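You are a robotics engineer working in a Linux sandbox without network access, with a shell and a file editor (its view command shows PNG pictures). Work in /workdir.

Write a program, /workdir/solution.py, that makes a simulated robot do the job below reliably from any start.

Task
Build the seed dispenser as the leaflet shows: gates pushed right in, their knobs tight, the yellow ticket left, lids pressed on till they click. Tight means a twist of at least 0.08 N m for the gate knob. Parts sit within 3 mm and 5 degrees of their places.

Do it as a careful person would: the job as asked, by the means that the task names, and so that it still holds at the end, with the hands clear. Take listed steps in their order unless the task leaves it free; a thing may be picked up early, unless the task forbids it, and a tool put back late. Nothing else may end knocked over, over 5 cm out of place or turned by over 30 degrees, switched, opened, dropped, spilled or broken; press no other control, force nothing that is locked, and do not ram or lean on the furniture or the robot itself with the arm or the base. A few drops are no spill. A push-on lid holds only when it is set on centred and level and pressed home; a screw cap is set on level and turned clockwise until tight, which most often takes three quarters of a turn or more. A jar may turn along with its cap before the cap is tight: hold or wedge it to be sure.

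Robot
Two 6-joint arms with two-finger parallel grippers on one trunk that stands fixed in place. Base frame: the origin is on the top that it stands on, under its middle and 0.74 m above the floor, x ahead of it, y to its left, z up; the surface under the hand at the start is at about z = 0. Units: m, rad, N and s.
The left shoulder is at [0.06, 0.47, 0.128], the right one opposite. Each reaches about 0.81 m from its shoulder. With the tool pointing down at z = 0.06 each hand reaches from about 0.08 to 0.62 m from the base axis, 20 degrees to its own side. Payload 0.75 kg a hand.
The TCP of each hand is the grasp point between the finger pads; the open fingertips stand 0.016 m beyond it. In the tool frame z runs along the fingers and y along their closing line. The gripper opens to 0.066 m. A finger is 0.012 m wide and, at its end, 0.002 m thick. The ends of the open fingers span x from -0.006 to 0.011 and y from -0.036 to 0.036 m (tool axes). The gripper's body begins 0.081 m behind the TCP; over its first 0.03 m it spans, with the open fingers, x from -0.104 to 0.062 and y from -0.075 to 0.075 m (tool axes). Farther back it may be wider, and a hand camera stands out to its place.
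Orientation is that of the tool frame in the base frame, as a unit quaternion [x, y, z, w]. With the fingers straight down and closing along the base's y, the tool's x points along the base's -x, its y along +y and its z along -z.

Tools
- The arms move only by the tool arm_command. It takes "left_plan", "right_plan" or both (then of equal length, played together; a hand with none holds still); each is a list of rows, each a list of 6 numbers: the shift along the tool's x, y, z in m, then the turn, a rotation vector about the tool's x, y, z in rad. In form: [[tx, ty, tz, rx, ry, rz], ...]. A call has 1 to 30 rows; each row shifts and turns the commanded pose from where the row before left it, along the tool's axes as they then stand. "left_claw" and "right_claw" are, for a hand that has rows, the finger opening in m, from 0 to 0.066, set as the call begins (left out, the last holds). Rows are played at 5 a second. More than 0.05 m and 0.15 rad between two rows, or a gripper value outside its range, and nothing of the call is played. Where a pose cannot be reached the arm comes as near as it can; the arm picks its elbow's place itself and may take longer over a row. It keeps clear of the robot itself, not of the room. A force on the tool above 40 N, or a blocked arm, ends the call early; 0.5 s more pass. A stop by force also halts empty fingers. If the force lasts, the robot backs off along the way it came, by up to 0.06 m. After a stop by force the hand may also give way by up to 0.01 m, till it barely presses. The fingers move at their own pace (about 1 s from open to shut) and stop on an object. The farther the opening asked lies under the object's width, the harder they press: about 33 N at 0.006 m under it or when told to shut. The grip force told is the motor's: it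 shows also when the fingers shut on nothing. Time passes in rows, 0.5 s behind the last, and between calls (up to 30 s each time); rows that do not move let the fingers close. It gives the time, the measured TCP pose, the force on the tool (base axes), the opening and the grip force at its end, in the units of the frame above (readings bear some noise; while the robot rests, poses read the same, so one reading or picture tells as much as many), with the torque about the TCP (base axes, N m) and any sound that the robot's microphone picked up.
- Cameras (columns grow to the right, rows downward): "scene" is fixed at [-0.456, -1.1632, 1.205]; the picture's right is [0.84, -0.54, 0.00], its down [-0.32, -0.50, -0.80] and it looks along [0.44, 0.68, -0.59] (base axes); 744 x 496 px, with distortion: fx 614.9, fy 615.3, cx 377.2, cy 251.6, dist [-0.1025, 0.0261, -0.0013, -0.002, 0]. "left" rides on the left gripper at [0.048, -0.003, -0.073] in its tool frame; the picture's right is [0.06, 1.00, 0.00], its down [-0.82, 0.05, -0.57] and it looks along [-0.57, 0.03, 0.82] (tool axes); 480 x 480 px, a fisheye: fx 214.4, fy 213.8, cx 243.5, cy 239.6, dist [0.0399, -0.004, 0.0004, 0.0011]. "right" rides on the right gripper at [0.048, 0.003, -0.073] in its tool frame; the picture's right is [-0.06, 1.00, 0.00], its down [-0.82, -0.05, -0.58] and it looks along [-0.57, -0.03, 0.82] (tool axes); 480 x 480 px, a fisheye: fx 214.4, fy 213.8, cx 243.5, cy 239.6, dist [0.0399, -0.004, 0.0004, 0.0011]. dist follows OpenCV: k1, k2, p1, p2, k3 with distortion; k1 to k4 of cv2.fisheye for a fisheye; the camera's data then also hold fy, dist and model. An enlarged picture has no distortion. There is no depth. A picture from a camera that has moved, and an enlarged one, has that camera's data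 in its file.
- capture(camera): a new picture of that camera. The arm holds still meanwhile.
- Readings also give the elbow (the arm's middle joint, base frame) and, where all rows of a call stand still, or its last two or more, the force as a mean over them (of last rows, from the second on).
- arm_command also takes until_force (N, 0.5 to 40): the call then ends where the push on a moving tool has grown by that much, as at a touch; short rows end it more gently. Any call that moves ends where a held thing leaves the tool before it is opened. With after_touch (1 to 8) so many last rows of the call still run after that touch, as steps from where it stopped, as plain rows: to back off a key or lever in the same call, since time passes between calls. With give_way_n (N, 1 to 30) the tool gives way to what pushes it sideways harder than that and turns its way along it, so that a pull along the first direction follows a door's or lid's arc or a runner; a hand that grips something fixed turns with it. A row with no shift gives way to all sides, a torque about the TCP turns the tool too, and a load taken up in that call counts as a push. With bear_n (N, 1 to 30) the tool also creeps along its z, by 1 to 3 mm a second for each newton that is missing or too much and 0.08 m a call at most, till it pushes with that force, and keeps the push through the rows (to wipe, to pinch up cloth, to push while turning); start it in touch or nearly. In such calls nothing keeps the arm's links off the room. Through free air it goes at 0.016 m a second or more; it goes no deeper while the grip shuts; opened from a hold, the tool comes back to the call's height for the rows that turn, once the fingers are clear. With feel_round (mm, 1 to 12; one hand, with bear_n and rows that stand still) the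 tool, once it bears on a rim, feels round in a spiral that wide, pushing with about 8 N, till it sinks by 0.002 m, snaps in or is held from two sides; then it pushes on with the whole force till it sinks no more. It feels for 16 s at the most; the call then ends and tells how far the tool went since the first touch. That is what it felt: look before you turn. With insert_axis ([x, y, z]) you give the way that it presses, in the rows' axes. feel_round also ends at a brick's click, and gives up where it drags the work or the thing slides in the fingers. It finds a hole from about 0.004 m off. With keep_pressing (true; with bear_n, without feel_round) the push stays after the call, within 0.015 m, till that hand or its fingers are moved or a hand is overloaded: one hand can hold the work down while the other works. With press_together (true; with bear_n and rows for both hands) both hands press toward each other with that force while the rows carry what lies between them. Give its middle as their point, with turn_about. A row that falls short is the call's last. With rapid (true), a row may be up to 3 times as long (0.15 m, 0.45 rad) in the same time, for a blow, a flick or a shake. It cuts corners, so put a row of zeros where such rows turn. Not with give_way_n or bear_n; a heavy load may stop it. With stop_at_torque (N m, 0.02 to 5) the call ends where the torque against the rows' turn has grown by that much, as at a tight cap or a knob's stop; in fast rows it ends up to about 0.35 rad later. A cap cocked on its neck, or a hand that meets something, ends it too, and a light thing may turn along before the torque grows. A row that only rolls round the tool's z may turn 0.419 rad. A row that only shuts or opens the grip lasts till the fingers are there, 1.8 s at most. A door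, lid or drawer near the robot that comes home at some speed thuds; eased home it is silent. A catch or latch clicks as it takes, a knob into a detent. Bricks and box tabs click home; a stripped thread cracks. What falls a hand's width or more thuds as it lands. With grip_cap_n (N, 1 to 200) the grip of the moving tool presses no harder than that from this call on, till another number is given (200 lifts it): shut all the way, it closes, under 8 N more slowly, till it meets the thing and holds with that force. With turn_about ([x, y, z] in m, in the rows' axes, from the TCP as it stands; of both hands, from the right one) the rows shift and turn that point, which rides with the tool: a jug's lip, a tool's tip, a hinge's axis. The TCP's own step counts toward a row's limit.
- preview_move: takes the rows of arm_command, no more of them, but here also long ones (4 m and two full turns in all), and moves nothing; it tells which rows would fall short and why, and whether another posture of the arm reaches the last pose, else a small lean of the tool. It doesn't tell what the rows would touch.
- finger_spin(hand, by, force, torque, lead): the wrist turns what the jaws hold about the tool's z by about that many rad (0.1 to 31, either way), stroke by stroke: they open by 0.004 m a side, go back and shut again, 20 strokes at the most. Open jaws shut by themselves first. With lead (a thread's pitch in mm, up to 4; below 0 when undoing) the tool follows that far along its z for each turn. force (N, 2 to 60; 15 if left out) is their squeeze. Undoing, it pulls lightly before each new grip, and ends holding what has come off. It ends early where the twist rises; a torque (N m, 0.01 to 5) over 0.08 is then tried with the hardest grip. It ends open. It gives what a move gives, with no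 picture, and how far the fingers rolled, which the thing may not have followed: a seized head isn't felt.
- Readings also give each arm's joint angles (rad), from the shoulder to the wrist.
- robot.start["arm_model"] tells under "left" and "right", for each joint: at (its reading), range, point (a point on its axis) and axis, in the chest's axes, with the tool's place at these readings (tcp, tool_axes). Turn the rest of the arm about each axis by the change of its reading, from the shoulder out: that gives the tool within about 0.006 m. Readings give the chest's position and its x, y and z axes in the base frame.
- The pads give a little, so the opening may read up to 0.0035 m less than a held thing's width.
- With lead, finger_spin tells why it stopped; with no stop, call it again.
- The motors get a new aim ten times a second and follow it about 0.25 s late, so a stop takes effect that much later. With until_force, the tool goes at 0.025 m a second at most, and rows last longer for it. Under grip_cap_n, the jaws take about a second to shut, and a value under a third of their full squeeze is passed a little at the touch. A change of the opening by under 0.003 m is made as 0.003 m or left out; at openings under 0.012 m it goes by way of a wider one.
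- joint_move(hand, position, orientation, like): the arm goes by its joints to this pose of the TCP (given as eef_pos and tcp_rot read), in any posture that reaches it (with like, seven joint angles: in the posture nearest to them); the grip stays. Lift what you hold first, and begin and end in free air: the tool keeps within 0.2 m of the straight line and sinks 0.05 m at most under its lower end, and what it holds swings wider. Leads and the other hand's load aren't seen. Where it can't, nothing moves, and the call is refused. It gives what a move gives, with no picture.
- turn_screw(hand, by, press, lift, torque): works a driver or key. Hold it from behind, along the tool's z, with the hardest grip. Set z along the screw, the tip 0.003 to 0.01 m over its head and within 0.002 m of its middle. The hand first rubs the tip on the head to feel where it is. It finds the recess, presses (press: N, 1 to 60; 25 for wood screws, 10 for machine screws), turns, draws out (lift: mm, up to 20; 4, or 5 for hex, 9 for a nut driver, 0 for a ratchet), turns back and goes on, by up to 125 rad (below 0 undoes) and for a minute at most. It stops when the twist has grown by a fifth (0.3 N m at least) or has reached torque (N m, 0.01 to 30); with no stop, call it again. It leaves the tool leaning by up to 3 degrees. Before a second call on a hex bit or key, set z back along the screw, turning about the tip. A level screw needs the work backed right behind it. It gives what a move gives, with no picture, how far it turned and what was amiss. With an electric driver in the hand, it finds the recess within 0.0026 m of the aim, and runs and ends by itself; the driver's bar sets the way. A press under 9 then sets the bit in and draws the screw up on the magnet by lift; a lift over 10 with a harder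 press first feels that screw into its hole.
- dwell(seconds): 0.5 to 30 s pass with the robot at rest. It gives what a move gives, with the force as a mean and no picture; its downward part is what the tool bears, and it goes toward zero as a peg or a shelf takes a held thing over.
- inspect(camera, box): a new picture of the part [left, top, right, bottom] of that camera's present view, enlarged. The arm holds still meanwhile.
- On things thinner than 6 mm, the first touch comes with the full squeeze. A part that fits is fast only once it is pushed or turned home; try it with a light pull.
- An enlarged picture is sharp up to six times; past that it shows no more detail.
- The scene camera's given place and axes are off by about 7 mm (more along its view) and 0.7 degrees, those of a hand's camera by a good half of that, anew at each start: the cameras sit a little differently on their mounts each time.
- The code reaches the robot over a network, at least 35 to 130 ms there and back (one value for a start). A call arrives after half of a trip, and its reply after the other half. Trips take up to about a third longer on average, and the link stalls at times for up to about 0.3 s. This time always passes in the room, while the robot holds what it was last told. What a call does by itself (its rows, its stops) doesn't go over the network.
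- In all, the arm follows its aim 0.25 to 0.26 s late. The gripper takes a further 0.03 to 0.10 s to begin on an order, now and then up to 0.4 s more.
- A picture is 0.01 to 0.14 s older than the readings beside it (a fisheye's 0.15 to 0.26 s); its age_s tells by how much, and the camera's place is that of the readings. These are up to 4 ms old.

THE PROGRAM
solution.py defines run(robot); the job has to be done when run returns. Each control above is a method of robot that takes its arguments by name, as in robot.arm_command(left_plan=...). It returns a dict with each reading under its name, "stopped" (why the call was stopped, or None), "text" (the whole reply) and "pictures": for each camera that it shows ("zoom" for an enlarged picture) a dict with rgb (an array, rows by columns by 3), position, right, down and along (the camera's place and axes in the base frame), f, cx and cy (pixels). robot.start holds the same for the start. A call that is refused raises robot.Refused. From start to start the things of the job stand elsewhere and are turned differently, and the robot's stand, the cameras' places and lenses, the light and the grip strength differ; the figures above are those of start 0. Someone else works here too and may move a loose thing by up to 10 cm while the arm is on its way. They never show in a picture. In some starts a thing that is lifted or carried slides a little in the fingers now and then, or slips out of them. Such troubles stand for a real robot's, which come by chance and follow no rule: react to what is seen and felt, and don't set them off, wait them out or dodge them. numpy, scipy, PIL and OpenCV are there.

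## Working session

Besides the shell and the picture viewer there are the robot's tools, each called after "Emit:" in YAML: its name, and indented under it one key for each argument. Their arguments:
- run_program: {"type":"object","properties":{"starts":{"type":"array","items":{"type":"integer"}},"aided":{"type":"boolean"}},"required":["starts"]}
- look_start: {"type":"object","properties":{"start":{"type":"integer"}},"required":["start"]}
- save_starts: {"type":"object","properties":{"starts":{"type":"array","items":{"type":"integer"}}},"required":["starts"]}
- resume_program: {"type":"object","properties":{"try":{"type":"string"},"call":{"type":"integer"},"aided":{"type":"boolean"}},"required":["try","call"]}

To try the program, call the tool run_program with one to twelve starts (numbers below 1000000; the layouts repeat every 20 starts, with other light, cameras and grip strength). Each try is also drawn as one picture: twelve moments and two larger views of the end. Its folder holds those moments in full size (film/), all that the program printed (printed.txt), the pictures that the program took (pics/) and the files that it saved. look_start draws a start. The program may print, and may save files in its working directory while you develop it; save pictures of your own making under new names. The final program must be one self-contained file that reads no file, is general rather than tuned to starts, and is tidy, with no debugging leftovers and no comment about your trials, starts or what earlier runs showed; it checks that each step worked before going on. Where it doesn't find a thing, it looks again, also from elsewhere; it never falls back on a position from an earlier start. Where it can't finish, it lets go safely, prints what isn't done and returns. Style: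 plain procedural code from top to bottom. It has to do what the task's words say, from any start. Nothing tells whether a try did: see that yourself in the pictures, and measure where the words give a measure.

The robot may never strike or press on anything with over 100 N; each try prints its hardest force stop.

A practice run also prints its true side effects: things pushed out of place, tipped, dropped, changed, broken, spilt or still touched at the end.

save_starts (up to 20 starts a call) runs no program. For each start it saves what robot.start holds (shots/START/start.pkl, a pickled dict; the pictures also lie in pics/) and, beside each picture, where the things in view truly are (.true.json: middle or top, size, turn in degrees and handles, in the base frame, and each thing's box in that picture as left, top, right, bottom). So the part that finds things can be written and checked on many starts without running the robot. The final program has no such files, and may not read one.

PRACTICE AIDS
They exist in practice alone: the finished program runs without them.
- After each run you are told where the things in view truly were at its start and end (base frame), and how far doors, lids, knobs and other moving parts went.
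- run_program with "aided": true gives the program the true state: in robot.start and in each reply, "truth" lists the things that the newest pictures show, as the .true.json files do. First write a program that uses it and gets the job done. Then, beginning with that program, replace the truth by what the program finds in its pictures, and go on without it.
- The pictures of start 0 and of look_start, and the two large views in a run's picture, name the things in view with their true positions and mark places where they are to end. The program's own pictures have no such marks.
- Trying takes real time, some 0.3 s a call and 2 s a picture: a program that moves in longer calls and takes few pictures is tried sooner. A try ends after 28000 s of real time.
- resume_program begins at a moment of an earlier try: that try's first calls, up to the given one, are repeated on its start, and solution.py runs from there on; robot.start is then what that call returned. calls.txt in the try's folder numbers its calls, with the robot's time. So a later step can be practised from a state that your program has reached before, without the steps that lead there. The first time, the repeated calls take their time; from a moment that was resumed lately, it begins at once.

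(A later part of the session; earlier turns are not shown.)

```bash
cd /workdir; cat src/c_kin.py src/d_edge.py src/e_belief.py
```

```text
# ---------------------------------------------------------------- the arms' kinematics

HANDS = ("left", "right")
SHOULDER = {"left": np.array([0.06, 0.47, 0.128]), "right": np.array([0.06, -0.47, 0.128])}
MIRROR = {"left": np.array([-1, 1, 1, -1, 1, -1]), "right": np.ones(6)}
UPPER_ARM, FOREARM, WRIST = np.array([0.05955, 0, 0.3]), 0.3, 0.1997
LINKS = np.array([[0, 0, 0], [0, 0, 0], UPPER_ARM, [0, 0, FOREARM], [0, 0, 0], [0, 0, 0]])
AXES = np.eye(3)[[2, 1, 1, 2, 1, 2]]
LOWEST = np.array([-2.95, -1.75, 0.45, -2.95, -1.75, -2.95])
HIGHEST = np.array([2.95, 1.17, 2.9, 2.95, 2.14, 2.95])


def arm_frames(hand, q):
    """The tool's pose at the joint angles q, and the place and axis of each joint."""
    R, at = np.eye(3), SHOULDER[hand]
    places, axes = [], []
    for link, axis, sign, angle in zip(LINKS, AXES, MIRROR[hand], q):
        at = at + R @ link
        places.append(at)
        axes.append(R @ axis * sign)
        R = R @ turn(axis * sign * angle)
    T = np.eye(4)
    T[:3, :3], T[:3, 3] = R, at + WRIST * R[:, 2]
    return T, np.array(places), np.array(axes)


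def tool_at(hand, q):
    return arm_frames(hand, q)[0]


def jacobian(hand, q):
    """How the tool moves (base axes) with each joint."""
    T, places, axes = arm_frames(hand, q)
    return np.vstack([np.cross(axes, T[:3, 3] - places).T, axes.T])


def joints_for(hand, T):
    """The joint angles that put the tool at T with the wrist bent down, or None if there are none."""
    x, y, z = T[:3, 3] - WRIST * T[:3, 2] - SHOULDER[hand]
    upper, lean = np.linalg.norm(UPPER_ARM), np.arctan2(UPPER_ARM[0], UPPER_ARM[2])
    cosine = (x * x + y * y + z * z - upper ** 2 - FOREARM ** 2) / (2 * upper * FOREARM)
    if abs(cosine) > 1:
        return None
    bend, waist = np.arccos(cosine), np.arctan2(y, x)
    shoulder = np.arctan2(np.hypot(x, y), z) - np.arctan2(FOREARM * np.sin(bend), upper + FOREARM * cosine) - lean
    M = (turn([0, 0, waist]) @ turn([0, shoulder + bend + lean, 0])).T @ T[:3, :3]
    q = MIRROR[hand] * [waist, shoulder, bend + lean, np.arctan2(M[1, 2], M[0, 2]), np.arccos(M[2, 2].clip(-1, 1)),
                        np.arctan2(M[2, 1], -M[2, 0])]
    return q if (q > LOWEST).all() and (q < HIGHEST).all() and q[4] > 0.25 else None


def read_joints(reply, hand):
    """The joint angles of a reply, refined by its finer reading of the tool's place."""
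    q = np.array(reply[hand + "_joint angles"])[[0, 1, 3, 4, 5, 6]]
    J = jacobian(hand, q)[:3]
    miss = reply[hand + "_eef_pos"] - tool_at(hand, q)[:3, 3]
    return q + J.T @ np.linalg.solve(J @ J.T + 0.01 * np.eye(3), miss)


def camera_pose(picture):
    u, _, v = np.linalg.svd(np.c_[picture["right"], picture["down"], picture["along"]])
    C = np.eye(4)
    C[:3, :3], C[:3, 3] = u @ v, picture["position"]
    return C


def pointing(x, y, z, yaw=0.0, tilt=0.0):
    """A tool pose with the fingers down, closing along y and the camera in front, turned by yaw and
    then tilted about the closing line so that the fingers point away from the camera's side."""
    return pose(x, y, z, yaw, 180 - tilt)


def weight_on_joints(hand, q):
    """Roughly the torque that the arm's own weight puts on each joint."""
    T, places, axes = arm_frames(hand, q)
    torque = np.zeros(6)
    for weight, at, joints in ((8, places[1:3].mean(0), 2), (7, places[2:4].mean(0), 3), (9, places[3] + 0.07 * T[:3, 2], 6)):
        arm = at - places[:joints]
        torque[:joints] += weight * (arm[:, 0] * axes[:joints, 1] - arm[:, 1] * axes[:joints, 0])
    return torque


# ---------------------------------------------------------------- fitting models to pictures

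def project(view, points):
    return points[..., :2] / points[..., 2:] * view["f"] + [view["cx"], view["cy"]]


def prepare(picture):
    """Adds the picture's tones, stretched in the shadows, and the grain of their slopes."""
    view = dict(picture)
    view["tone"] = cv2.GaussianBlur(np.log(picture["rgb"].astype(np.float32) + 40), (0, 0), 0.7)
    slope = np.linalg.norm(view["tone"][:, 2:] - view["tone"][:, :-2], axis=2) / 2
    view["grain"] = max(0.003, float(np.median(slope)))
    return view


def sight(view, model, T, blockers=(), margin=3):
    """The model's visible crease points at the pose T (camera frame), with their picture normals and
    how far they move along these for a small motion of the model."""
    X = carry(T, model["points"])
    X[:, 2] = X[:, 2].clip(0.005)
    uv = project(view, X)
    size = view["rgb"].shape[1::-1]
    index = np.flatnonzero((X[:, 2] > 0.01) & (uv > margin).all(1) & (uv < np.subtract(size, margin + 1)).all(1))
    index = index[~hidden(model["points"][index], inv(T)[:3, 3], model["opaque"])]
    for other, U in blockers:
        back = inv(U)
        index = index[~hidden(carry(back, X[index]), back[:3, 3], other["opaque"])]
    X, uv = X[index], uv[index]
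    way = model["tangents"][index] @ T[:3, :3].T
    flat = way[:, :2] - X[:, :2] / X[:, 2:] * way[:, 2:]
    length = np.linalg.norm(flat, axis=1) + 1e-9
    normal = np.c_[-flat[:, 1], flat[:, 0]] / length[:, None]
    pull = np.c_[normal, -(normal * X[:, :2]).sum(1) / X[:, 2]] * (view["f"] / X[:, 2:]) @ T[:3, :3]
    return {"index": index, "uv": uv, "normal": normal, "weight": length.clip(0, 1),
            "J": np.c_[pull, np.cross(model["points"][index], pull)]}


def edges_along(view, uv, normal, reach):
    """For each point, the strength (0 to 1) and exact offset of the picture's edges along its normal."""
    steps = np.arange(-reach - 2, reach + 3, dtype=np.float32)
    side = np.c_[normal[:, 1], -normal[:, 0]]
    slopes = []
    for aside in (-3, -1.5, 0, 1.5, 3):
        at = (uv + aside * side)[:, None, :] + steps[None, :, None] * normal[:, None, :]
        line = cv2.remap(view["tone"], at.astype(np.float32), None, cv2.INTER_LINEAR, borderMode=cv2.BORDER_REPLICATE)
        slopes.append((line[:, 2:] - line[:, :-2]) / 2)
    slope = np.linalg.norm(sum(slopes), axis=2) / 5
    uneven = np.linalg.norm(slopes[0] + slopes[1] - slopes[3] - slopes[4], axis=2) / 4
    before, here, after = slope[:, :-2], slope[:, 1:-1], slope[:, 2:]
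    clean = (here - uneven[:, 1:-1] - 0.5 * view["grain"]).clip(0)
    strength = np.where((here > before) & (here >= after), clean ** 2 / (clean ** 2 + (3 * view["grain"]) ** 2), 0)
    strength *= 0.6 + 0.4 * here / (here + 0.1)
    offset = steps[2:-2] + (0.5 * (after - before) / np.maximum(2 * here - before - after, 1e-6)).clip(-0.5, 0.5)
    return strength, offset


def gather(views, model, T, blockers):
    """sight() for several views, whose entry 'eye' is the camera's pose in the frame of T."""
    return [sight(v, model, inv(v["eye"]) @ T, [(m, inv(v["eye"]) @ U) for m, U in blockers]) for v in views]


def measure(views, seen, reach):
    found = [edges_along(v, s["uv"], s["normal"], reach) for v, s in zip(views, seen) if len(s["uv"])]
    weight = np.concatenate([s["weight"] for s in seen])
    return np.vstack([f[0] for f in found]) * weight[:, None], np.vstack([f[1] for f in found]), weight


def attraction(strength, offset, width):
    """For each place along a point's normal: how well the best edge nearby suits, and where it is."""
    span = int(2.5 * width) + 1
    size = strength.shape[1]
    padded = np.pad(strength, ((0, 0), (span, span)))
    where = np.pad(offset, ((0, 0), (span, span)))
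    best, power, target = np.zeros_like(strength), np.zeros_like(strength), np.zeros_like(offset)
    for k in range(2 * span + 1):
        value = padded[:, k:k + size] * np.float32(np.exp(-0.5 * ((k - span) / width) ** 2))
        better = value > best
        best = np.where(better, value, best)
        power = np.where(better, padded[:, k:k + size], power)
        target = np.where(better, where[:, k:k + size], target)
    return power, target


def settle(A, strength, offset, z, widths, keep, centre=0):
    """Moves many guesses z (whitened pose changes) to their nearest fits; the best come first."""
    rows = np.arange(len(A))
    reach = strength.shape[1] // 2
    outer = (A[:, :, None] * A[:, None, :]).reshape(len(A), -1)
    share = min(1.0, 60 / len(A))
    for width, count in zip(widths, keep):
        power, target = attraction(strength, offset, width)
        for step in range(5):
            s = z @ A.T
            cell = np.rint(s + reach).astype(int).clip(0, 2 * reach)
            aim = target[rows, cell]
            w = power[rows, cell] * np.exp(-0.5 * ((aim - s) / width) ** 2) * share
            score = w.sum(1) - 0.25 * ((z + centre) ** 2).sum(1)
            if step in (0, 4):
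                order = np.argsort(-score)[:count]
                z, w, aim, score = z[order], w[order], aim[order], score[order]
            if step < 4:
                w = w / width ** 2
                H = (w @ outer).reshape(len(z), A.shape[1], -1) + np.eye(A.shape[1])
                z = np.linalg.solve(H, ((w * aim) @ A - centre)[:, :, None])[:, :, 0]
    return z, score, H[0]


def polish(views, model, T, prior, root, blockers):
    """The nearest fit to T, its covariance, and how much of the model it finds in the pictures."""
    for widths in ((2.0, 1.2), (1.0, 0.7)):
        seen = gather(views, model, T, blockers)
        J = np.vstack([s["J"] for s in seen])
        if len(J) < 12:
            return {"pose": T, "cov": root @ root.T, "match": 0.0, "score": 0.0, "count": len(J)}
        strength, offset, weight = measure(views, seen, 6)
        centre = np.linalg.solve(root, untwist(inv(prior) @ T))
        z, score, H = settle(J @ root, strength, offset, np.zeros((1, 6)), widths, (1, 1), centre)
        T = T @ twist(root @ z[0])
    near = (strength * np.exp(-0.5 * (offset - (J @ root @ z[0])[:, None]) ** 2)).max(1)
    match = near.sum() / weight.sum()
    return {"pose": T, "cov": root @ np.linalg.inv(H) @ root.T, "match": match, "count": len(J),
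            "score": 60 * match - 0.25 * ((centre + z[0]) ** 2).sum()}


def fit(views, model, prior, cov, blockers=()):
    """The model's pose that suits the pictures best, near a prior pose with the covariance cov (model axes)."""
    root = np.linalg.cholesky(cov + 1e-12 * np.eye(6))
    seen = gather(views, model, prior, blockers)
    total = sum(len(s["uv"]) for s in seen)
    if total < 12:
        return {"pose": prior, "cov": cov, "match": 0.0, "score": 0.0, "count": total}
    dice = np.random.default_rng(0)
    for s in seen:
        chosen = dice.random(len(s["uv"])) < 400 / total
        s.update({key: value[chosen] for key, value in s.items()})
    A = np.vstack([s["J"] for s in seen]) @ root
    blur = np.percentile(np.linalg.norm(A, axis=1), 80)
    strength, offset, _ = measure(views, seen, int(np.clip(3 * blur, 6, 90)))
    width = float(np.clip(blur / 5, 1.5, 5))
    z = dice.normal(size=(5000 if blur > 4 else 300, 6)) * 1.2
    z[0] = 0
    z = settle(A.astype(np.float32), strength, offset, z.astype(np.float32), (width, 0.6 * width + 0.4, 1.2), (300, 100, 60))[0]
    starts = []
    for guess in z:
        if len(starts) < 3 and all(np.sqrt(np.mean((A @ (guess - other)) ** 2)) > 1.5 for other in starts):
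            starts.append(guess)
    fits = [polish(views, model, prior @ twist(root @ guess), prior, root, blockers) for guess in starts]
    return max(fits, key=lambda f: f["score"])


def edge_maps(view, cell):
    """For eight directions, how near each place of the picture lies to an edge that runs that way.
    The maps are coarser than the picture by the factor cell."""
    shrink = max(1.0, cell / 2.5)
    tone = view["tone"]
    if shrink > 1:
        tone = cv2.resize(tone, None, fx=1 / shrink, fy=1 / shrink, interpolation=cv2.INTER_AREA)
    gx, gy = cv2.Sobel(tone, cv2.CV_32F, 1, 0, scale=0.125), cv2.Sobel(tone, cv2.CV_32F, 0, 1, scale=0.125)
    xx, yy, xy = [cv2.GaussianBlur(p.sum(2), (0, 0), 0.8) for p in (gx * gx, gy * gy, gx * gy)]
    power = np.hypot(xx - yy, 2 * xy)
    angle = 0.5 * np.arctan2(2 * xy, xx - yy)
    strength = power / (power + max(0.025, 4 * view["grain"]) ** 2)
    radius = cell / shrink
    disc = cv2.getStructuringElement(cv2.MORPH_ELLIPSE, (2 * int(0.5 * radius + 0.5) + 1,) * 2)
    maps = []
    for k in range(8):
        near = cv2.dilate(strength * np.cos(angle - k * np.pi / 8) ** 16, disc)
        near = cv2.GaussianBlur(near, (0, 0), 0.6 * radius) - 0.6 * cv2.GaussianBlur(near, (0, 0), 4 * radius)
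        maps.append(np.pad(near[1:-1, 1:-1], 1))
    return np.array(maps), shrink


def sweep(view, model, around, reach, turn, step=0.003, most=6):
    """Likely poses of a model that is shifted by up to reach (along x and y) and turned by up to
    turn degrees from the pose around, staying on its level."""
    back = inv(view["eye"])
    depth = max(0.05, carry(back, around[:3, 3])[2])
    maps, shrink = edge_maps(view, step * view["f"] / depth)
    rows, columns = maps.shape[1:]
    grid = np.stack(np.meshgrid(*[np.arange(-r, r + step / 2, step) for r in np.ones(2) * reach]), -1)
    shifts = (grid.reshape(-1, 2) @ back[:3, :2].T).astype(np.float32)
    radius = np.percentile(np.linalg.norm(model["points"][:, :2], axis=1), 80)
    count = int(np.ceil(turn * DEG * radius / (1.3 * step)))
    found = []
    wide = dict(view, f=1.0, cx=50.0, cy=50.0, rgb=np.empty((100, 100, 0)))
    for yaw in np.linspace(-turn, turn, 2 * count + 1):
        T = pose(*around[:3, 3]) @ pose(yaw=yaw) @ pose(*-around[:3, 3]) @ around
        seen = sight(wide, model, back @ T)
        usable = np.flatnonzero(seen["weight"] > 0.4)
        if len(usable) < 8:
            continue
        chosen = usable[np.linspace(0, len(usable) - 1, min(len(usable), 130)).astype(int)]
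        layer = np.rint(np.arctan2(seen["normal"][chosen, 1], seen["normal"][chosen, 0]) * 8 / np.pi).astype(int) % 8
        X = carry(back @ T, model["points"][seen["index"][chosen]]).astype(np.float32)
        scale = np.float32(view["f"] / shrink) / (X[:, 2:] + shifts[:, 2]).clip(0.01)
        u = ((X[:, :1] + shifts[:, 0]) * scale + np.float32((view["cx"] + 0.5) / shrink)).clip(0, columns - 1)
        v = ((X[:, 1:2] + shifts[:, 1]) * scale + np.float32((view["cy"] + 0.5) / shrink)).clip(0, rows - 1)
        cells = (layer[:, None].astype(np.int32) * rows + v.astype(np.int32)) * columns + u.astype(np.int32)
        score = maps.ravel()[cells].mean(0).reshape(grid.shape[:2])
        for i, j in np.argwhere((score == cv2.dilate(score, np.ones((5, 5)))) & (score > 0.6 * score.max())):
            found.append((score[i, j], pose(*grid[i, j]) @ T))
    best = []
    for score, T in sorted(found, key=lambda f: -f[0]):
        if all(np.linalg.norm(untwist(inv(T) @ other) * [1, 1, 1, radius, radius, radius]) > 3 * step for other in best):
            best.append(T)
            if len(best) == most:
                break
    return best


# ---------------------------------------------------------------- what is known about where things are
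#
# One Kalman filter holds the arms' errors, the cameras' places and every part's pose in the frame of what
# carries it (the table, a hand or another part). Each entry has six uncertain numbers.

state = SimpleNamespace()
DRIFT = spread(0.8, 0.25)


class Trouble(Exception):
    """A step did not go as it should."""


def believe(name, parent, value, cov):
    """Starts a new estimate, independent of all others."""
    if name not in state.slot:
        state.slot[name] = slice(len(state.cov), len(state.cov) + 6)
        state.cov = np.pad(state.cov, (0, 6))
    slot = state.slot[name]
    state.cov[slot, :] = state.cov[:, slot] = 0
    state.cov[slot, slot] = cov
    state.value[name], state.parent[name] = value, parent


def loosen(name, cov):
    state.cov[state.slot[name], state.slot[name]] += cov


def start_beliefs(robot):
    state.robot, state.reply = robot, robot.start
    state.slot, state.value, state.parent, state.cov = {}, {}, {}, np.zeros((0, 0))
    state.q, state.aim, state.looked_from, state.way, state.grip = {}, {}, {}, {}, {}
    state.unsure = set()
    state.things, state.mounted = [], {("foot", 0): "foot"}
    state.lens = {hand: {key: robot.start["pictures"][hand][key] for key in ("f", "fy", "cx", "cy", "dist")} for hand in HANDS}
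    for hand in HANDS:
        state.q[hand] = state.aim[hand] = state.looked_from[hand] = read_joints(robot.start, hand)
        mount = inv(tool_at(hand, state.q[hand])) @ camera_pose(robot.start["pictures"][hand])
        believe(hand + " offsets", None, np.zeros(6), np.eye(6) * (1.5 * DEG) ** 2)
        believe(hand + " sag", None, np.zeros(6), np.diag(np.array([0.01, 0.25, 0.35, 1, 1, 0.01]) * DEG) ** 2)
        believe(hand + " base", None, pose(*SHOULDER[hand]), spread(2, 0.3))
        believe(hand + " drift", None, np.eye(4), DRIFT)
        believe(hand + " camera", hand, mount, spread(3.5, 0.6))
        believe(hand + " fingers", hand, np.eye(4), spread((2, 0.3, 1), (0.3, 1, 0.3)))


def true_tool(hand, q):
    """Where the tool truly is when the joints read q."""
    T = tool_at(hand, q + state.value[hand + " offsets"] + state.value[hand + " sag"] * weight_on_joints(hand, q))
    T[:3, 3] -= SHOULDER[hand]
    return state.value[hand + " base"] @ T @ state.value[hand + " drift"]


def where(name):
    """A thing's believed pose in the base frame."""
    if name is None:
        return np.eye(4)
    if name in HANDS:
        return state.tool[name]
    return where(state.parent[name]) @ state.value[name]


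def refresh():
    state.tool = {hand: true_tool(hand, state.q[hand]) for hand in HANDS}


def dependence(name):
    """How a thing's pose (as a motion in the base frame) depends on the filter's numbers."""
    if name is None:
        return np.zeros((6, len(state.cov)))
    if name not in HANDS:
        J = dependence(state.parent[name])
        J[:, state.slot[name]] = adjoint(where(name))
        return J
    J = dependence(None)
    _, places, axes = arm_frames(name, state.q[name])
    J[:, state.slot[name + " offsets"]] = np.vstack([np.cross(places, axes).T, axes.T])
    J[:, state.slot[name + " sag"]] = J[:, state.slot[name + " offsets"]] * weight_on_joints(name, state.q[name])
    J[:, state.slot[name + " base"]] = adjoint(state.value[name + " base"])
    J[:, state.slot[name + " drift"]] = adjoint(where(name))
    return J


def relative(name, other):
    """How a thing's pose against another's depends on the filter's numbers, and its covariance (own axes)."""
    H = adjoint(inv(where(name))) @ (dependence(name) - dependence(other))
    return H, H @ state.cov @ H.T


def let_drift():
    """What is left of an arm's error after calibration changes as the arm moves."""
    for hand in HANDS:
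        moved = np.linalg.norm((state.q[hand] - state.looked_from[hand]) * [1, 1, 1, 0.6, 0.6, 0.4])
        if moved < 1e-3:
            continue
        kept = 0.99 * np.exp(-0.5 * (moved / 0.35) ** 2)
        name = hand + " drift"
        state.value[name] = twist(kept * untwist(state.value[name]))
        state.cov[state.slot[name], :] *= kept
        state.cov[:, state.slot[name]] *= kept
        loosen(name, (1 - kept ** 2) * DRIFT)
        state.looked_from[hand] = state.q[hand]
    refresh()


def absorb(H, information, pull):
    """Takes in a measurement of H times the filter's numbers, given as its information matrix and vector."""
    PH = state.cov @ H.T
    gain = PH @ np.linalg.inv(np.eye(6) + information @ H @ PH)
    change = gain @ pull
    state.cov -= gain @ information @ PH.T
    state.cov = (state.cov + state.cov.T) / 2
    for name, slot in state.slot.items():
        value = state.value[name]
        state.value[name] = value + change[slot] if value.ndim == 1 else value @ twist(change[slot])
    refresh()


def carried_by(name, carrier):
    while name is not None and name != carrier:
        name = state.parent.get(name)
    return name == carrier


def held_in(hand):
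    return [name for name in state.things if state.parent[name] == hand]


def opening_of(hand):
    return state.reply[hand + "_opening"]


def hand_bodies(T, opening):
    return [(FINGERS[s], T @ pose(0, s * opening / 2)) for s in SIDES] + [(PALM, T)]


def link_bodies(hand, q):
    _, places, axes = arm_frames(hand, q)
    bodies = []
    for start, end in ((places[1], places[2]), (places[2], places[3])):
        along = (end - start) / np.linalg.norm(end - start)
        T = pose(*start)
        T[:3, :3] = np.c_[np.cross(axes[1], along), axes[1], along]
        bodies.append((ARM_LINK, T))
    return bodies


def arm_bodies(hand):
    return hand_bodies(where(hand), opening_of(hand)) + link_bodies(hand, state.q[hand])


def thing_bodies(but=()):
    return [(MODELS[kind_of(name)], where(name)) for name in state.things if name not in but]


def other_hand(hand):
    return HANDS[1 - HANDS.index(hand)]
```

```bash
cd /workdir; cat src/f_move.py src/g_look.py
```

```text
# ---------------------------------------------------------------- moving

# How far a joint's command goes before the joint turns back; the shoulder's grows with its load (per N m).
FRICTION = np.array([0.08, 0, 0.15, 0.15, 0.15, 0.15]) * DEG
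SHOULDER_FRICTION = 0.13 * DEG
PARKED = {"left": pointing(0.27, 0.42, 0.26), "right": pointing(0.25, -0.36, 0.26)}


def note(reply):
    state.reply = reply
    for hand in HANDS:
        state.q[hand] = read_joints(reply, hand)
    refresh()
    return reply


def joints_to(hand, T):
    """The joint readings at which the tool is truly at T, or None if it is out of reach."""
    wanted = T
    for attempt in range(3):
        q = joints_for(hand, wanted)
        if q is None:
            return None
        wanted = wanted @ inv(true_tool(hand, q)) @ T
    return joints_for(hand, wanted)


def reach_for(hand, T):
    q = joints_to(hand, T)
    if q is None:
        raise Trouble("the %s arm can't reach where it has to" % hand)
    return q


def span(hand, a, b):
    """How far the tool's far ends move between two sets of joint angles."""
    d = untwist(inv(tool_at(hand, a)) @ tool_at(hand, b))
    return max(np.linalg.norm(d[:3]), 0.25 * np.linalg.norm(d[3:]), 0.25 * np.abs(b - a).max())


def subdivide(hand, path, step):
    points = [path[0]]
    for end in path[1:]:
        start = points[-1]
        middle = (start + end) / 2
        count = int(np.ceil((span(hand, start, middle) + span(hand, middle, end)) / step - 1e-6))
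        points += [start + (end - start) * (k + 1) / count for k in range(count)]
    return points


def lose_aim(hand):
    """After a stop, or a move that the robot made by itself, its command is known only roughly."""
    state.aim[hand] = state.q[hand]
    state.unsure.add(hand)


def regain_aim(hand):
    if hand in state.unsure:
        state.unsure.remove(hand)
        T, state.aim[hand] = tool_at(hand, state.q[hand]), state.q[hand]
        note(state.robot.joint_move(hand=hand, position=T[:3, 3].tolist(),
                                    orientation=Rotation.from_matrix(T[:3, :3]).as_quat().tolist()))


def send(hand, path, step=0.025, rest=0, claw=None):
    """Commands the arm along joint angles, at most step a row, and then rests for some rows."""
    poses = [tool_at(hand, q) for q in subdivide(hand, [state.aim[hand]] + list(path), step)]
    rows = [untwist(inv(a) @ b).tolist() for a, b in zip(poses, poses[1:])] + [[0.0] * 6] * max(rest, 2 - len(poses))
    for first in range(0, len(rows), 30):
        order = {hand + "_plan": rows[first:first + 30]}
        if claw is not None:
            order[hand + "_claw"] = float(np.clip(claw, 0, 0.066))
        if note(state.robot.arm_command(**order))["stopped"]:
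            lose_aim(hand)
            raise Trouble("the %s arm was stopped: %s" % (hand, state.reply["stopped"]))
    state.aim[hand] = path[-1]


def set_claw(hand, opening):
    send(hand, [state.aim[hand]], rest=2, claw=opening)
    for attempt in range(4):
        before = opening_of(hand)
        send(hand, [state.aim[hand]])
        if abs(opening_of(hand) - before) < 0.0004:
            break


def slack(hand, change):
    """What a change of the joints needs on top to get over their friction."""
    way = np.sign(change) * (np.abs(change) > np.array([0.02, 0.1, 0.02, 0.02, 0.02, 0.02]) * DEG)
    extra = np.where(way != state.way[hand], way * FRICTION, 0)
    state.way[hand] = np.where(way != 0, way, state.way[hand])
    lead = (state.aim[hand] - state.q[hand])[1]
    if way[1] > 0:
        extra[1] = max(0, 0.05 * DEG - lead)
    if way[1] < 0:
        extra[1] = min(0, -SHOULDER_FRICTION * weight_on_joints(hand, state.q[hand])[1] - lead)
    return extra


def nudge(hand, T, point=(0, 0, 0)):
    """Moves the command by as much as a point of the tool is off its place at the true pose T."""
    here = where(hand)
    skewed = untwist(inv(here) @ T)[3:]
    U = here @ twist(np.r_[0, 0, 0, 0.7 * skewed * max(0, 1 - 0.25 * DEG / (np.linalg.norm(skewed) + 1e-9))])
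    U[:3, 3] += carry(T, point) - carry(U, point)
    change = reach_for(hand, U) - reach_for(hand, here)
    send(hand, [state.aim[hand] + change + slack(hand, change)], 0.01)


def steer(hand, T, point=(0, 0, 0), within=1.0, tries=5):
    """Brings a point of the tool to within so many mm of its place at the pose T."""
    for attempt in range(tries):
        if np.abs(carry(T, point) - carry(where(hand), point)).max() < within * MM:
            break
        nudge(hand, T, point)


def glide(hand, T, step=0.012, rest=0):
    """A straight move to the true pose T."""
    start = where(hand)
    change = untwist(inv(start) @ T)
    count = max(1, int(np.ceil(max(np.linalg.norm(change[:3]), 0.25 * np.linalg.norm(change[3:])) / step)))
    path = [reach_for(hand, start @ twist(change * k / count)) for k in range(count + 1)]
    offset = state.aim[hand] - path[0] + slack(hand, path[-1] - path[0])
    send(hand, [q + offset for q in path[1:]], 0.03, rest)


def raised(T, height):
    return pose(0, 0, height) @ T


def backed(T, distance):
    return T @ pose(0, 0, -distance)


# ---------------------------------------------------------------- keeping clear

def obstacles_for(hand, but=(), other_arm=True, extra=()):
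    """All that a hand must not meet, with the bounds that make a quick first test."""
    bodies = thing_bodies(list(but) + held_in(hand)) + [(POLE, np.eye(4))] + state.unknown + list(extra)
    if other_arm:
        bodies += arm_bodies(other_hand(hand))
    return {"bodies": [(model, inv(T)) for model, T in bodies],
            "low": np.array([carry(T, corners_of(model)).min(0) for model, T in bodies]),
            "high": np.array([carry(T, corners_of(model)).max(0) for model, T in bodies])}


def some_points(model):
    return model["points"][::max(1, len(model["points"]) // 200)]


def gap_to(model, points, enough):
    points = points[((points > model["low"] - enough) & (points < model["high"] + enough)).all(1)]
    return (model["planes"][:, :, :3] @ points.T + model["planes"][:, :, 3:]).max(1).min() if len(points) else enough


def clearance(bodies, obstacles, enough=0.02, floor=True):
    """The least gap between some bodies and the obstacles or the table, told up to enough."""
    least = enough
    for model, T in bodies:
        points = carry(T, some_points(model))
        least = min(least, points[:, 2].min() if floor else least)
        near = (obstacles["low"] < points.max(0) + enough).all(1) & (obstacles["high"] > points.min(0) - enough).all(1)
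        for k in np.flatnonzero(near):
            other, back = obstacles["bodies"][k]
            least = min(least, gap_to(other, carry(back, points), enough),
                        gap_to(model, carry(inv(back @ T), some_points(other)), enough))
    return least


def arm_clearance(hand, q, obstacles, opening=None, enough=0.02):
    T = true_tool(hand, q)
    bodies = hand_bodies(T, opening_of(hand) if opening is None else opening) + link_bodies(hand, q)
    return clearance(bodies + [(MODELS[kind_of(name)], T @ state.value[name]) for name in held_in(hand)], obstacles, enough)


def lifted(q, angle):
    """The same posture with the upper arm drawn back, which raises the hand and brings it in."""
    return (q + np.array([0, -1, 0.25, 0, 0.5, 0]) * angle).clip(LOWEST, HIGHEST)


def find_path(hand, goal):
    """Joint angles by which the arm gets to the goal in free air, or None."""
    start, obstacles = state.q[hand], obstacles_for(hand)
    ends = [(true_tool(hand, q)[:3, 3], arm_clearance(hand, q, obstacles)) for q in (start, goal)]

    def free(a, b):
        for q in subdivide(hand, [a, b], 0.015)[1:]:
            at = true_tool(hand, q)[:3, 3]
            needed = min([0.018] + [0.6 * gap + 0.1 * np.linalg.norm(at - end) - 0.001 for end, gap in ends])
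            if arm_clearance(hand, q, obstacles) < needed:
                return False
        return True

    def ways_out(q):
        ways = []
        for back in (0, 0.06, 0.13):
            first = joints_for(hand, backed(tool_at(hand, q), back)) if back else q
            if first is not None and free(q, first):
                for angle in (0, 0.1, 0.2, 0.35, 0.5, 0.7, 0.9):
                    if not free(first, lifted(first, angle)):
                        break
                    ways.append((3 * back + angle, [first, lifted(first, angle)]))
        return ways

    if free(start, goal):
        return [goal]
    pairs = [(a + b, out, home) for (a, out), (b, home) in product(ways_out(start), ways_out(goal))]
    for _, out, home in sorted(pairs, key=lambda pair: pair[0])[:150]:
        if free(out[-1], home[-1]):
            return out + home[::-1] + [goal]
    return None


def travel(hand, T, claw=None, rest=2):
    """Takes the tool through free air to the true pose T."""
    regain_aim(hand)
    goal = reach_for(hand, T)
    path = find_path(hand, goal)
    if path is None and not state.parked[other_hand(hand)]:
        park(other_hand(hand))
        path = find_path(hand, goal)
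    if path is None:
        raise Trouble("the %s arm has no free way" % hand)
    state.parked[hand] = False
    path = subdivide(hand, [state.aim[hand]] + path, 0.028)[1:]
    last = path[-2] if len(path) > 1 else state.aim[hand]
    send(hand, path[:-1] + [last + (goal - last) * share for share in (0.6, 0.9, 1)], 0.034, rest, claw)
    state.way[hand] = np.sign(goal - last)


def park(hand):
    if not state.parked[hand]:
        state.parked[hand] = True
        travel(hand, PARKED[hand], rest=0)
        state.parked[hand] = True


# ---------------------------------------------------------------- looking

GOOD_MATCH = 0.35


def fisheye_pixels(hand, rays):
    lens = state.lens[hand]
    K = np.array([[lens["f"], 0, lens["cx"]], [0, lens["fy"], lens["cy"]], [0, 0, 1]])
    return cv2.fisheye.distortPoints(np.array([rays], float), K, np.array(lens["dist"], float))[0]


def photograph(hand, points, margin=0.06):
    """An enlarged picture that shows these points."""
    let_drift()
    X = carry(inv(where(hand + " camera")), points)
    rays = (X[:, :2] / X[:, 2:].clip(0.02)).clip(-1.9, 1.9)
    middle = (rays.min(0) + rays.max(0)) / 2
    half = np.maximum((rays.max(0) - rays.min(0)) / 2 + margin, 0.12)
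    a, b, c, d = fisheye_pixels(hand, middle + half * [(-1, -1), (1, -1), (-1, 1), (1, 1)])
    window = np.clip([max(a[0], c[0]), max(a[1], b[1]), min(b[0], d[0]), min(c[1], d[1])], [0, 0, 20, 20], [460, 460, 480, 480])
    window[2:] = np.maximum(window[2:], window[:2] + 20)
    view = prepare(state.robot.inspect(camera=hand, box=[int(round(v)) for v in window])["pictures"]["zoom"])
    view["hand"] = hand
    return view


def outline_of(names):
    return np.vstack([carry(where(name), corners_of(MODELS[kind_of(name)])) for name in names])


def in_the_way(eye, model, T, bodies):
    """Those of the bodies that may hide some of a model from the eye."""
    target = carry(T, middle_of(model)) - eye
    distance = np.linalg.norm(target)
    kept = []
    for other, U in bodies:
        centre = carry(U, middle_of(other)) - eye
        along = np.clip(centre @ target / distance ** 2, 0, 1)
        if np.linalg.norm(centre - along * target) < radius_of(other) + along * radius_of(model):
            kept.append((other, U))
    return kept


def blockers_for(view, model, T, but):
    hand = view["hand"]
    bodies = thing_bodies(but) + arm_bodies(hand)[:2] + arm_bodies(other_hand(hand))
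    return in_the_way(where(hand + " camera")[:3, 3], model, T, bodies)


def body_of(names):
    """One model of several things, in the frame of the first."""
    if len(names) == 1:
        return MODELS[kind_of(names[0])]
    back = inv(where(names[0]))
    return merge([(MODELS[kind_of(name)], back @ where(name)) for name in names])


def placed(view):
    return dict(view, eye=where(view["hand"] + " camera"))


def fit_in(view, model, T, cov, blockers, start=None):
    """A fit to one picture, with what the picture alone tells. With a start, it looks no farther than that."""
    if start is None:
        found = fit([placed(view)], model, T, cov, blockers)
    else:
        found = polish([placed(view)], model, start, T, np.linalg.cholesky(cov), blockers)
    information = np.linalg.inv(found["cov"]) - np.linalg.inv(cov)
    return dict(found, information=information, slope=np.linalg.solve(cov, untwist(inv(T) @ found["pose"])))


def accept(view, name, found, floor, centre):
    """Updates the beliefs by a fit, which is trusted to no better than the covariance floor about a point of the model."""
    change = untwist(inv(where(name)) @ found["pose"])
    about = adjoint(pose(*centre))
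    soften = np.linalg.inv(np.eye(6) + found["information"] @ (about @ floor @ about.T + np.diag(0.05 * change) ** 2))
    absorb(relative(name, view["hand"] + " camera")[0], soften @ found["information"],
           soften @ (found["information"] @ change + found["slope"]))


def guesses(view, model, around, reach, turns, cov, but):
    """Fits of a model that lies level somewhere around a pose, the best first."""
    eye = where(view["hand"] + " camera")
    fits = []
    for T in sweep(dict(view, eye=eye), model, around, reach, turns, step=min(0.004, max(0.002, radius_of(model) / 14))):
        blockers = blockers_for(view, model, T, but)
        fits.append(fit_in(view, model, T, cov, blockers))
        fits[-1]["share"] = fits[-1]["count"] / max(1, (~hidden(model["points"], carry(inv(T), eye[:3, 3]), model["opaque"])).sum())
    return sorted(fits, key=lambda f: -f["match"] * min(1, f["share"] / 0.6))


def sense(view, names, floor=spread(0.2, 0.2)):
    """Fits things, taken as one body, near where they are believed to be. Tells how well they match, or
    None if too little of them is in view."""
    model, T = body_of(names), where(names[0])
    cov = 1.5 * relative(names[0], view["hand"] + " camera")[1] + spread(0.3, 0.2)
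    doubt = np.sqrt(cov[0, 0] + cov[1, 1])
    if doubt > 0.012 and state.parent[names[0]] is None:
        narrowed = np.linalg.inv(np.linalg.inv(cov) + np.linalg.inv(spread((4, 4, 1000), (90, 90, 3))))
        found = (guesses(view, model, T, min(0.08, 2.5 * doubt), 8, narrowed, names) + [{"count": 0}])[0]
    else:
        found = fit_in(view, model, T, cov, blockers_for(view, model, T, names))
    if found["count"] < 20:
        return None
    if found["match"] > GOOD_MATCH:
        accept(view, names[0], found, floor, middle_of(model))
    return found["match"]


def sense_together(views, name):
    """Fits a part to the pictures of both hands at once, which leaves less room for a false fit."""
    model = MODELS[kind_of(name)]
    covs = [1.5 * relative(name, view["hand"] + " camera")[1] + spread(0.3, 0.2) for view in views]
    blockers = [body for view in views for body in blockers_for(view, model, where(name), [name])]
    both = fit([placed(view) for view in views], model, where(name), min(covs, key=np.trace), blockers)
    matches = [0.0]
    for view in views if both["match"] > 0.8 * GOOD_MATCH else ():
        cov = 1.5 * relative(name, view["hand"] + " camera")[1] + spread(0.3, 0.2)
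        found = fit_in(view, model, where(name), cov, blockers, both["pose"])
        if found["count"] >= 20 and found["match"] > GOOD_MATCH:
            accept(view, name, found, spread(0.2, 0.25), middle_of(model))
            matches.append(found["match"])
    return max(matches)


def calibrate_fingers(hand):
    """Finds where the camera truly sits on the hand, by the fingers that it sees."""
    for opening in (0.066, 0.03):
        set_claw(hand, opening)
        model, name = finger_creases(opening_of(hand)), hand + " fingers"
        view = photograph(hand, carry(where(name), model["points"]))
        for attempt in range(2):
            cov = relative(name, hand + " camera")[1] + spread(0.3, 0.2)
            found = fit_in(view, model, where(name), cov, ())
            if found["match"] > GOOD_MATCH:
                accept(view, name, found, spread(0.15, 0.15), (0, 0, 0))
    set_claw(hand, 0.066)


def viewpoints(hand, target, distance, tilt):
    """Reachable tool poses from which the hand's camera looks at a point past the fingers, the handiest first."""
    obstacles, found = obstacles_for(hand), []
    ahead = np.degrees(np.arctan2(*(target - SHOULDER[hand])[1::-1]))
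    for lean in (0, 15, 30, 45, 60, 75):
        for aside in (0, -25, 25, -50, 50, -75, 75):
            T = pointing(*target, ahead + aside, lean) @ pose(-0.045, 0, 0.073 - distance)
            q = joints_to(hand, T)
            if q is not None and q[2] > 0.6 and arm_clearance(hand, q, obstacles, enough=0.03) > 0.025:
                found.append((abs(lean - tilt) + 0.3 * abs(aside), T))
    return [T for _, T in sorted(found, key=lambda f: f[0])]
```

```bash
cd /workdir; cat src/h_find.py src/i_plan.py
```

```text
# ---------------------------------------------------------------- finding the parts

# Where the search for each kind begins (x, y, yaw), and how far it is likely turned from that.
SEARCH = {"foot": (0.40, 0.12, 0, 15), "pan": (0.38, 0.32, 95, 45), "bracket": (0.18, 0.31, 0, 45),
          "grid": (0.57, 0.29, 0, 45), "block": (0.46, 0.45, 0, 45), "gate": (0.24, 0.14, 0, 45),
          "spout": (0.35, -0.09, 0, 40), "hopper": (0.46, -0.08, 0, 35), "rack": (0.42, -0.25, 0, 40),
          "lid": (0.22, -0.05, 0, 45), "knob": (0.2, -0.17, 0, 15)}
ON_TABLE = spread((30, 30, 0.2), (0.1, 0.1, 15))


def level(T, z=0.0):
    return pose(T[0, 3], T[1, 3], z, yaw_of(T))


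def with_contents(name):
    return [other for other in state.things if other == name] + \
           [other for other in state.things if other != name and carried_by(other, name)]


def anchor(view, but=(), most=3):
    """Corrects the arm's errors by the known things that fill most of a picture."""
    back, shown = inv(where(view["hand"] + " camera")), []
    for name in state.things:
        if state.parent[name] is None and name not in but:
            model = MODELS[kind_of(name)]
            X = carry(back @ where(name), model["points"])
            uv = project(view, X)
            inside = (X[:, 2] > 0.02) & (uv > 0).all(1) & (uv < 480).all(1)
            if inside.mean() > 0.6:
                shown.append((inside.mean() * radius_of(model), name))
    for _, name in sorted(shown, reverse=True)[:most]:
        sense(view, with_contents(name), spread(0.4, 0.3))


def overlaps(model, T, but):
    """Whether a model at T would stand where a known thing stands."""
    points = carry(T, model["points"])
    for name in state.things:
        if name not in but and state.parent[name] is None:
            other, local = MODELS[kind_of(name)], carry(inv(where(name)), points)
            if ((local > other["low"] + 0.004) & (local < other["high"] - 0.004))[:, :2].all(1).mean() > 0.1:
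                return True
    return False


def nearer_hand(point):
    return "left" if point[1] > 0.02 else "right"


def look_over(centre, reach, height, attempt=0, hand=None):
    """A picture of a square of the table."""
    hand = hand or nearer_hand(centre)
    target = np.array([centre[0], centre[1], 0.3 * height])
    poses = viewpoints(hand, target, min(0.36, 2.2 * reach + 0.7 * height), 10 + 25 * (attempt % 2))
    if not poses:
        park(other_hand(hand))
        poses = viewpoints(hand, target, 0.3, 30)
    if not poses:
        return None
    travel(hand, poses[min(2 * attempt, len(poses) - 1)], claw=None if held_in(hand) else 0.066)
    return photograph(hand, np.array(slab(centre[0], centre[1], 2 * reach, 2 * reach, 0, 0.3 * height)), 0.0)


def enter(name, T):
    """Adds a thing that stands on the table, and what it holds, to the known things."""
    believe(name, None, level(T), ON_TABLE)
    if name not in state.things:
        state.things.append(name)
        for inner, U in CONTENTS.get(name, ()):
            believe(inner, name, U, spread((0.5, 0.5, 0.3), (1.2, 1.2, 0.5)))
            state.things.append(inner)


def search(names, around, turns, attempt=0):
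    """Looks for things of one kind near a pose, and tells which of them it didn't find."""
    kind, names, reach = kind_of(names[0]), list(names), 0.12
    inner = [(MODELS[kind_of(n)], U) for n, U in CONTENTS.get(kind, ()) if n not in state.things or state.parent[n] == kind]
    model = merge([(MODELS[kind], np.eye(4))] + inner)
    view = look_over(around[:3, 3], reach + 0.5 * radius_of(MODELS[kind]), model["high"][2], attempt)
    if view is None:
        return names
    ignored = [other for name in names for other in with_contents(name)]
    anchor(view, ignored)
    believe("probe", None, around, spread(0.01, 0.01))
    doubt = np.sqrt(np.diag(relative("probe", view["hand"] + " camera")[1]))
    cov = spread((3, 3, 0.7 + doubt[2] / MM), (0.3 + doubt[3] / DEG, 0.3 + doubt[4] / DEG, 3))
    for found in guesses(view, model, around, reach, turns, cov, ignored):
        if not names or found["match"] < GOOD_MATCH or overlaps(model, found["pose"], ignored):
            continue
        close = photograph(view["hand"], carry(found["pose"], corners_of(model)))
        again = fit_in(close, model, found["pose"], cov, blockers_for(close, model, found["pose"], ignored))
        if again["match"] > GOOD_MATCH + 0.05:
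            name = names.pop(0)
            enter(name, again["pose"])
            accept(close, name, again, spread(0.4, 0.3), middle_of(model))
            ignored = [other for other in ignored if other not in with_contents(name)]
    return names


def find(names, around, turns):
    """Searches outward from a pose until these things of one kind are found."""
    shifts = [(0, 0), (0, 0)] + sorted(((i * 0.17, j * 0.17) for i in range(-3, 4) for j in range(-5, 6) if i or j),
                                       key=np.linalg.norm)
    for attempt, shift in enumerate(shifts):
        T = pose(*shift) @ around
        if 0.05 < T[0, 3] < 0.72 and abs(T[1, 3] - 0.08) < 0.55 or not any(shift):
            names = search(names, T, turns if attempt == 0 else min(90, 2 * turns), attempt if attempt < 2 else 0)
        if not names:
            return
    raise Trouble("can't find the " + kind_of(names[0]))


def survey():
    """Calibrates both hands and finds every part."""
    state.parked = {hand: False for hand in HANDS}
    state.unknown = [(build_model([box(100, 750, -380, 380, 0, 125), box(270, 750, 380, 620, 0, 125)], spacing=500), np.eye(4))]
    for hand in HANDS:
        park(hand)
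        calibrate_fingers(hand)
    for kind, (x, y, yaw, turns) in SEARCH.items():
        if kind == "spout":
            park("left")
            view = look_over(where("foot")[:3, 3] - [0.05, 0, 0], 0.17, 0.03, hand="right")
            if view is not None:
                anchor(view)
        names = [kind + " 1", kind + " 2"] if kind in ("gate", "spout", "hopper", "lid", "knob") else [kind]
        find(names, pose(x, y, 0, yaw), turns)
    state.unknown = []


# ---------------------------------------------------------------- the leaflet, and how to hold each part

# The steps in their order: the kind of part and its side (1 left, -1 right, 0 middle).
LEAFLET = [("panel", -1), ("panel", 1), ("pan", 0), ("grid", 0), ("bracket", 0)] + \
          [(kind, side) for kind in ("spout", "gate", "knob", "hopper", "pane", "ticket", "lid") for side in (-1, 1)]

# For each kind: what takes it, its place in that (mm), how deep it goes in (mm) and how hard it is pressed home (N).
SEATS = {"panel": ("foot", (0, 84, 12), 24, 12), "pan": ("foot", (0, 0, 12), 5, 2), "grid": ("pan", (0, 0, 4), 14, 3),
         "bracket": ("foot", (0, 0, 99), 25, 15), "spout": ("bracket", (0, 45, -6), 36, 10),
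         "gate": ("spout", (-27, 0, 39.8), 60, 3), "knob": ("gate", (-36, 0, 17), 10, 3),
         "hopper": ("spout", (0, 0, 49), 15, 12), "pane": ("hopper", (-22, 0, 40), 67, 0),
         "ticket": ("hopper", (-42.6, 0, 90.5), 13.5, 2), "lid": ("hopper", (0, 0, 108.5), 6.5, 25)}

# The steps by which a tip enters a mouth: how far before it, and how much too high (mm).
# The gate comes in high and is then laid on the shelf in front of its slot.
STRAIGHT_IN = [(6, 0), (4, 0), (2, 0), (0, 0), (-2, 0), (-4, 0)]
ENTRIES = {"gate": [(5, 3), (1, 3), (-3, 3), (-5, 1.5), (-6, 0), (-7, -0.7), (-10, -0.5), (-13, -0.3), (-16, 0)]}

# Where the pads may pinch each kind (x, y, z in mm), the hand's yaw there, the width held and the opening before.
GRIPS = {"panel": [(0, 0, 98, 0, 12, 30)],
         "pan": [(-48.9, 0, 12.5, -90, 2.2, 18), (48.9, 0, 12.5, -90, 2.2, 18)],
         "grid": [(0, 0, 8, 0, 46.4, 58), (-18, 0, 8, 0, 46.4, 58)],
         "bracket": [(0, 0, 23, 0, 52.6, 66)],
         "spout": [(0, 0, 57, 0, 49, 66), (0, 0, 57, -90, 49, 66)],
         "gate": [(-36, 0, 11, 0, 15.7, 30)],
         "knob": [(-4, 0, 11, 0, 25, 42)],
         "hopper": [(0, 0, 103, 0, 58, 66)],
         "pane": [(0, 2, 57, -90, 3, 13)],
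         "ticket": [(0, 4, 38, -90, 3, 16)],
         "lid": [(0, 0, 17, 0, 6.9, 24)]}
# The flat parts are passed from hand to hand, and the giver holds them low on one side.
GIVING_GRIPS = {"pane": [(0, -19, 38, 90, 3, 16)], "ticket": [(0, -16, 22, 90, 3, 16)]}
PINCH = pose(-0.004, 0, -0.011)
SAME_WHEN_TURNED = {"panel": 180, "pan": 180, "grid": 180, "pane": 180, "lid": 180, "knob": 30}


def seat_for(kind, side):
    holder, (x, y, z), depth, force = SEATS[kind]
    return SimpleNamespace(holder=state.mounted.get((holder, side)) or state.mounted[holder, 0],
                           pose=pose(x * MM, side * y * MM, z * MM), depth=depth * MM, force=force,
                           drop=0.021 if kind == "pane" else 0.0, approach=0.135 if kind in ("pan", "grid") else depth * MM + 0.02,
                           steps=np.array(ENTRIES.get(kind, STRAIGHT_IN)) * MM, out=np.array([-1, 0, 0] if kind == "gate" else [0, 0, 1]))


def short_of(seat, distance):
    """A part's pose when it still has that far to go into its seat."""
    return where(seat.holder) @ pose(*seat.out * distance) @ seat.pose


def grips_of(kind, places=GRIPS):
    """The ways to hold a kind of part, each with the tool's pose in the part's frame."""
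    grips = []
    for rank, (x, y, z, yaw, width, opening) in enumerate(places[kind]):
        for flip in (0,) if kind == "knob" else (0, 180):
            for tilt in (0,) if kind == "knob" else (0, 10, 20, 30, 40, 50) if places is GRIPS else (50, 60):
                height = z + 2.2 * np.sin(2 * tilt * DEG)
                grips.append(SimpleNamespace(tool=pointing(x * MM, y * MM, height * MM, yaw + flip, tilt) @ PINCH,
                                             width=width * MM, opening=opening * MM, cost=rank / 2 + (tilt / 25) ** 2))
    return grips


def turns_of(kind):
    return [pose(yaw=yaw) for yaw in range(0, 360, SAME_WHEN_TURNED.get(kind, 360))]


def strain(hand, poses, opening, obstacles, margin=0.007):
    """How awkward it is for the empty hand to work at some tool poses; infinite where it can't."""
    joints = [joints_to(hand, T) for T in poses]
    if any(q is None for q in joints):
        return np.inf
    worst = 0.0
    for T, q in zip(poses, joints):
        bodies = hand_bodies(T, opening)
        fingers, rest = clearance(bodies[:2], obstacles), clearance(bodies[2:] + link_bodies(hand, q), obstacles)
        if fingers < 0.001 or rest < margin:
            return np.inf
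        worst = max(worst, 12 * max(0, 1.0 - q[2]) ** 2 + 100 * (0.02 - rest) + 300 * max(0, 0.004 - fingers)
                    + 0.1 * q[5] ** 2 + 6 * max(0, 0.7 - q[4]) ** 2 + 6 * max(0, abs(q[5]) - 2.4) ** 2)
    return worst


def strain_at(hand, T, grip, obstacles):
    """The strain of taking or leaving a part that stands at T."""
    return strain(hand, [T @ grip.tool, backed(T @ grip.tool, 0.025), backed(T @ grip.tool, 0.06),
                         raised(T @ grip.tool, 0.03)], grip.opening, obstacles)


def mounting_grips(hand, kind, seat):
    """The grips with which a hand can put a part into its seat, each with its cost."""
    obstacles, usable = obstacles_for(hand, other_arm=False), []
    for grip in grips_of(kind):
        poses = [short_of(seat, d) @ grip.tool for d in (seat.drop, seat.depth, seat.approach)]
        cost = grip.cost + strain(hand, poses + [backed(poses[0], 0.04)], grip.opening, obstacles, 0.002)
        if cost < np.inf:
            usable.append((cost, grip))
    return usable


def best_take(hand, kind, T, grips, obstacles):
    """The cheapest way to take a part that stands at T: its cost, the grip, and the turn that leaves the part the same."""
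    best = (np.inf, None, None)
    for cost, grip in sorted(grips, key=lambda g: g[0]):
        for turned in turns_of(kind) if cost < best[0] else ():
            total = cost + strain_at(hand, T @ turned, grip, obstacles)
            if total < best[0]:
                best = (total, grip, turned)
    return best


def free_places(name):
    """Poses on the table, between the arms, where a part could stand clear of all else; the handiest first."""
    model, obstacles = MODELS[kind_of(name)], obstacles_for("left", [name], other_arm=False)
    places = [pose(x, y, 0, yaw) for x in np.arange(0.14, 0.5, 0.025) for y in np.arange(-0.15, 0.4, 0.025) for yaw in (0, 30, -30, 60)]
    middle = np.array([0.27, 0.03]) if where(name)[1, 3] < 0.1 else np.array([0.33, 0.35])
    for T in sorted(places, key=lambda T: np.linalg.norm(T[:2, 3] - middle) + abs(yaw_of(T)) / 1500):
        if clearance([(model, T)], obstacles, floor=False) > 0.012:
            yield T


def best_move(name, mounting):
    """The cheapest way for either hand to set a part down where the left hand can take it for mounting."""
    kind, best = kind_of(name), (np.inf,)
    obstacles = obstacles_for("left", [name], other_arm=False)
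    takes = [(grip.cost + strain_at(hand, where(name) @ turned, grip, obstacles), hand, grip, turned)
             for hand in HANDS for grip in grips_of(kind) for turned in turns_of(kind)]
    takes = sorted((take for take in takes if take[0] < np.inf), key=lambda take: take[0])[:8]
    for count, T in enumerate(free_places(name)):
        if count > 25 and best[0] < 3 + count / 15 or count > 400:
            break
        later = best_take("left", kind, T, mounting, obstacles)[0] - min(cost for cost, _ in mounting)
        for cost, hand, grip, turned in takes:
            if cost + later < best[0]:
                best = min(best, (cost + later + strain_at(hand, T, grip, obstacles), hand, grip, turned, T), key=lambda b: b[0])
    return best


def best_meeting(name, mounting):
    """Where the right hand should hold out a flat part, and the grip with which the left hand takes it there."""
    best, giving = (np.inf,), state.grip["right"]
    room = obstacles_for("right", other_arm=False)
    for x, y, z, roll in product((0.27, 0.22), (0.0, -0.06), (0.18, 0.24), (0, -15, 15)):
        T = pose(x, y, z, roll=roll)
        tool = T @ inv(state.value[name])
        cost = strain("right", [tool, backed(tool, 0.05)], giving.opening, room)
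        if cost < best[0]:
            obstacles = obstacles_for("left", [name], other_arm=False, extra=hand_bodies(tool, giving.opening))
            for more, grip in mounting:
                total = cost + more + strain("left", [backed(T @ grip.tool, d) for d in (0, 0.06)], grip.opening, obstacles)
                best = min(best, (total, tool, grip), key=lambda b: b[0])
    return best
```

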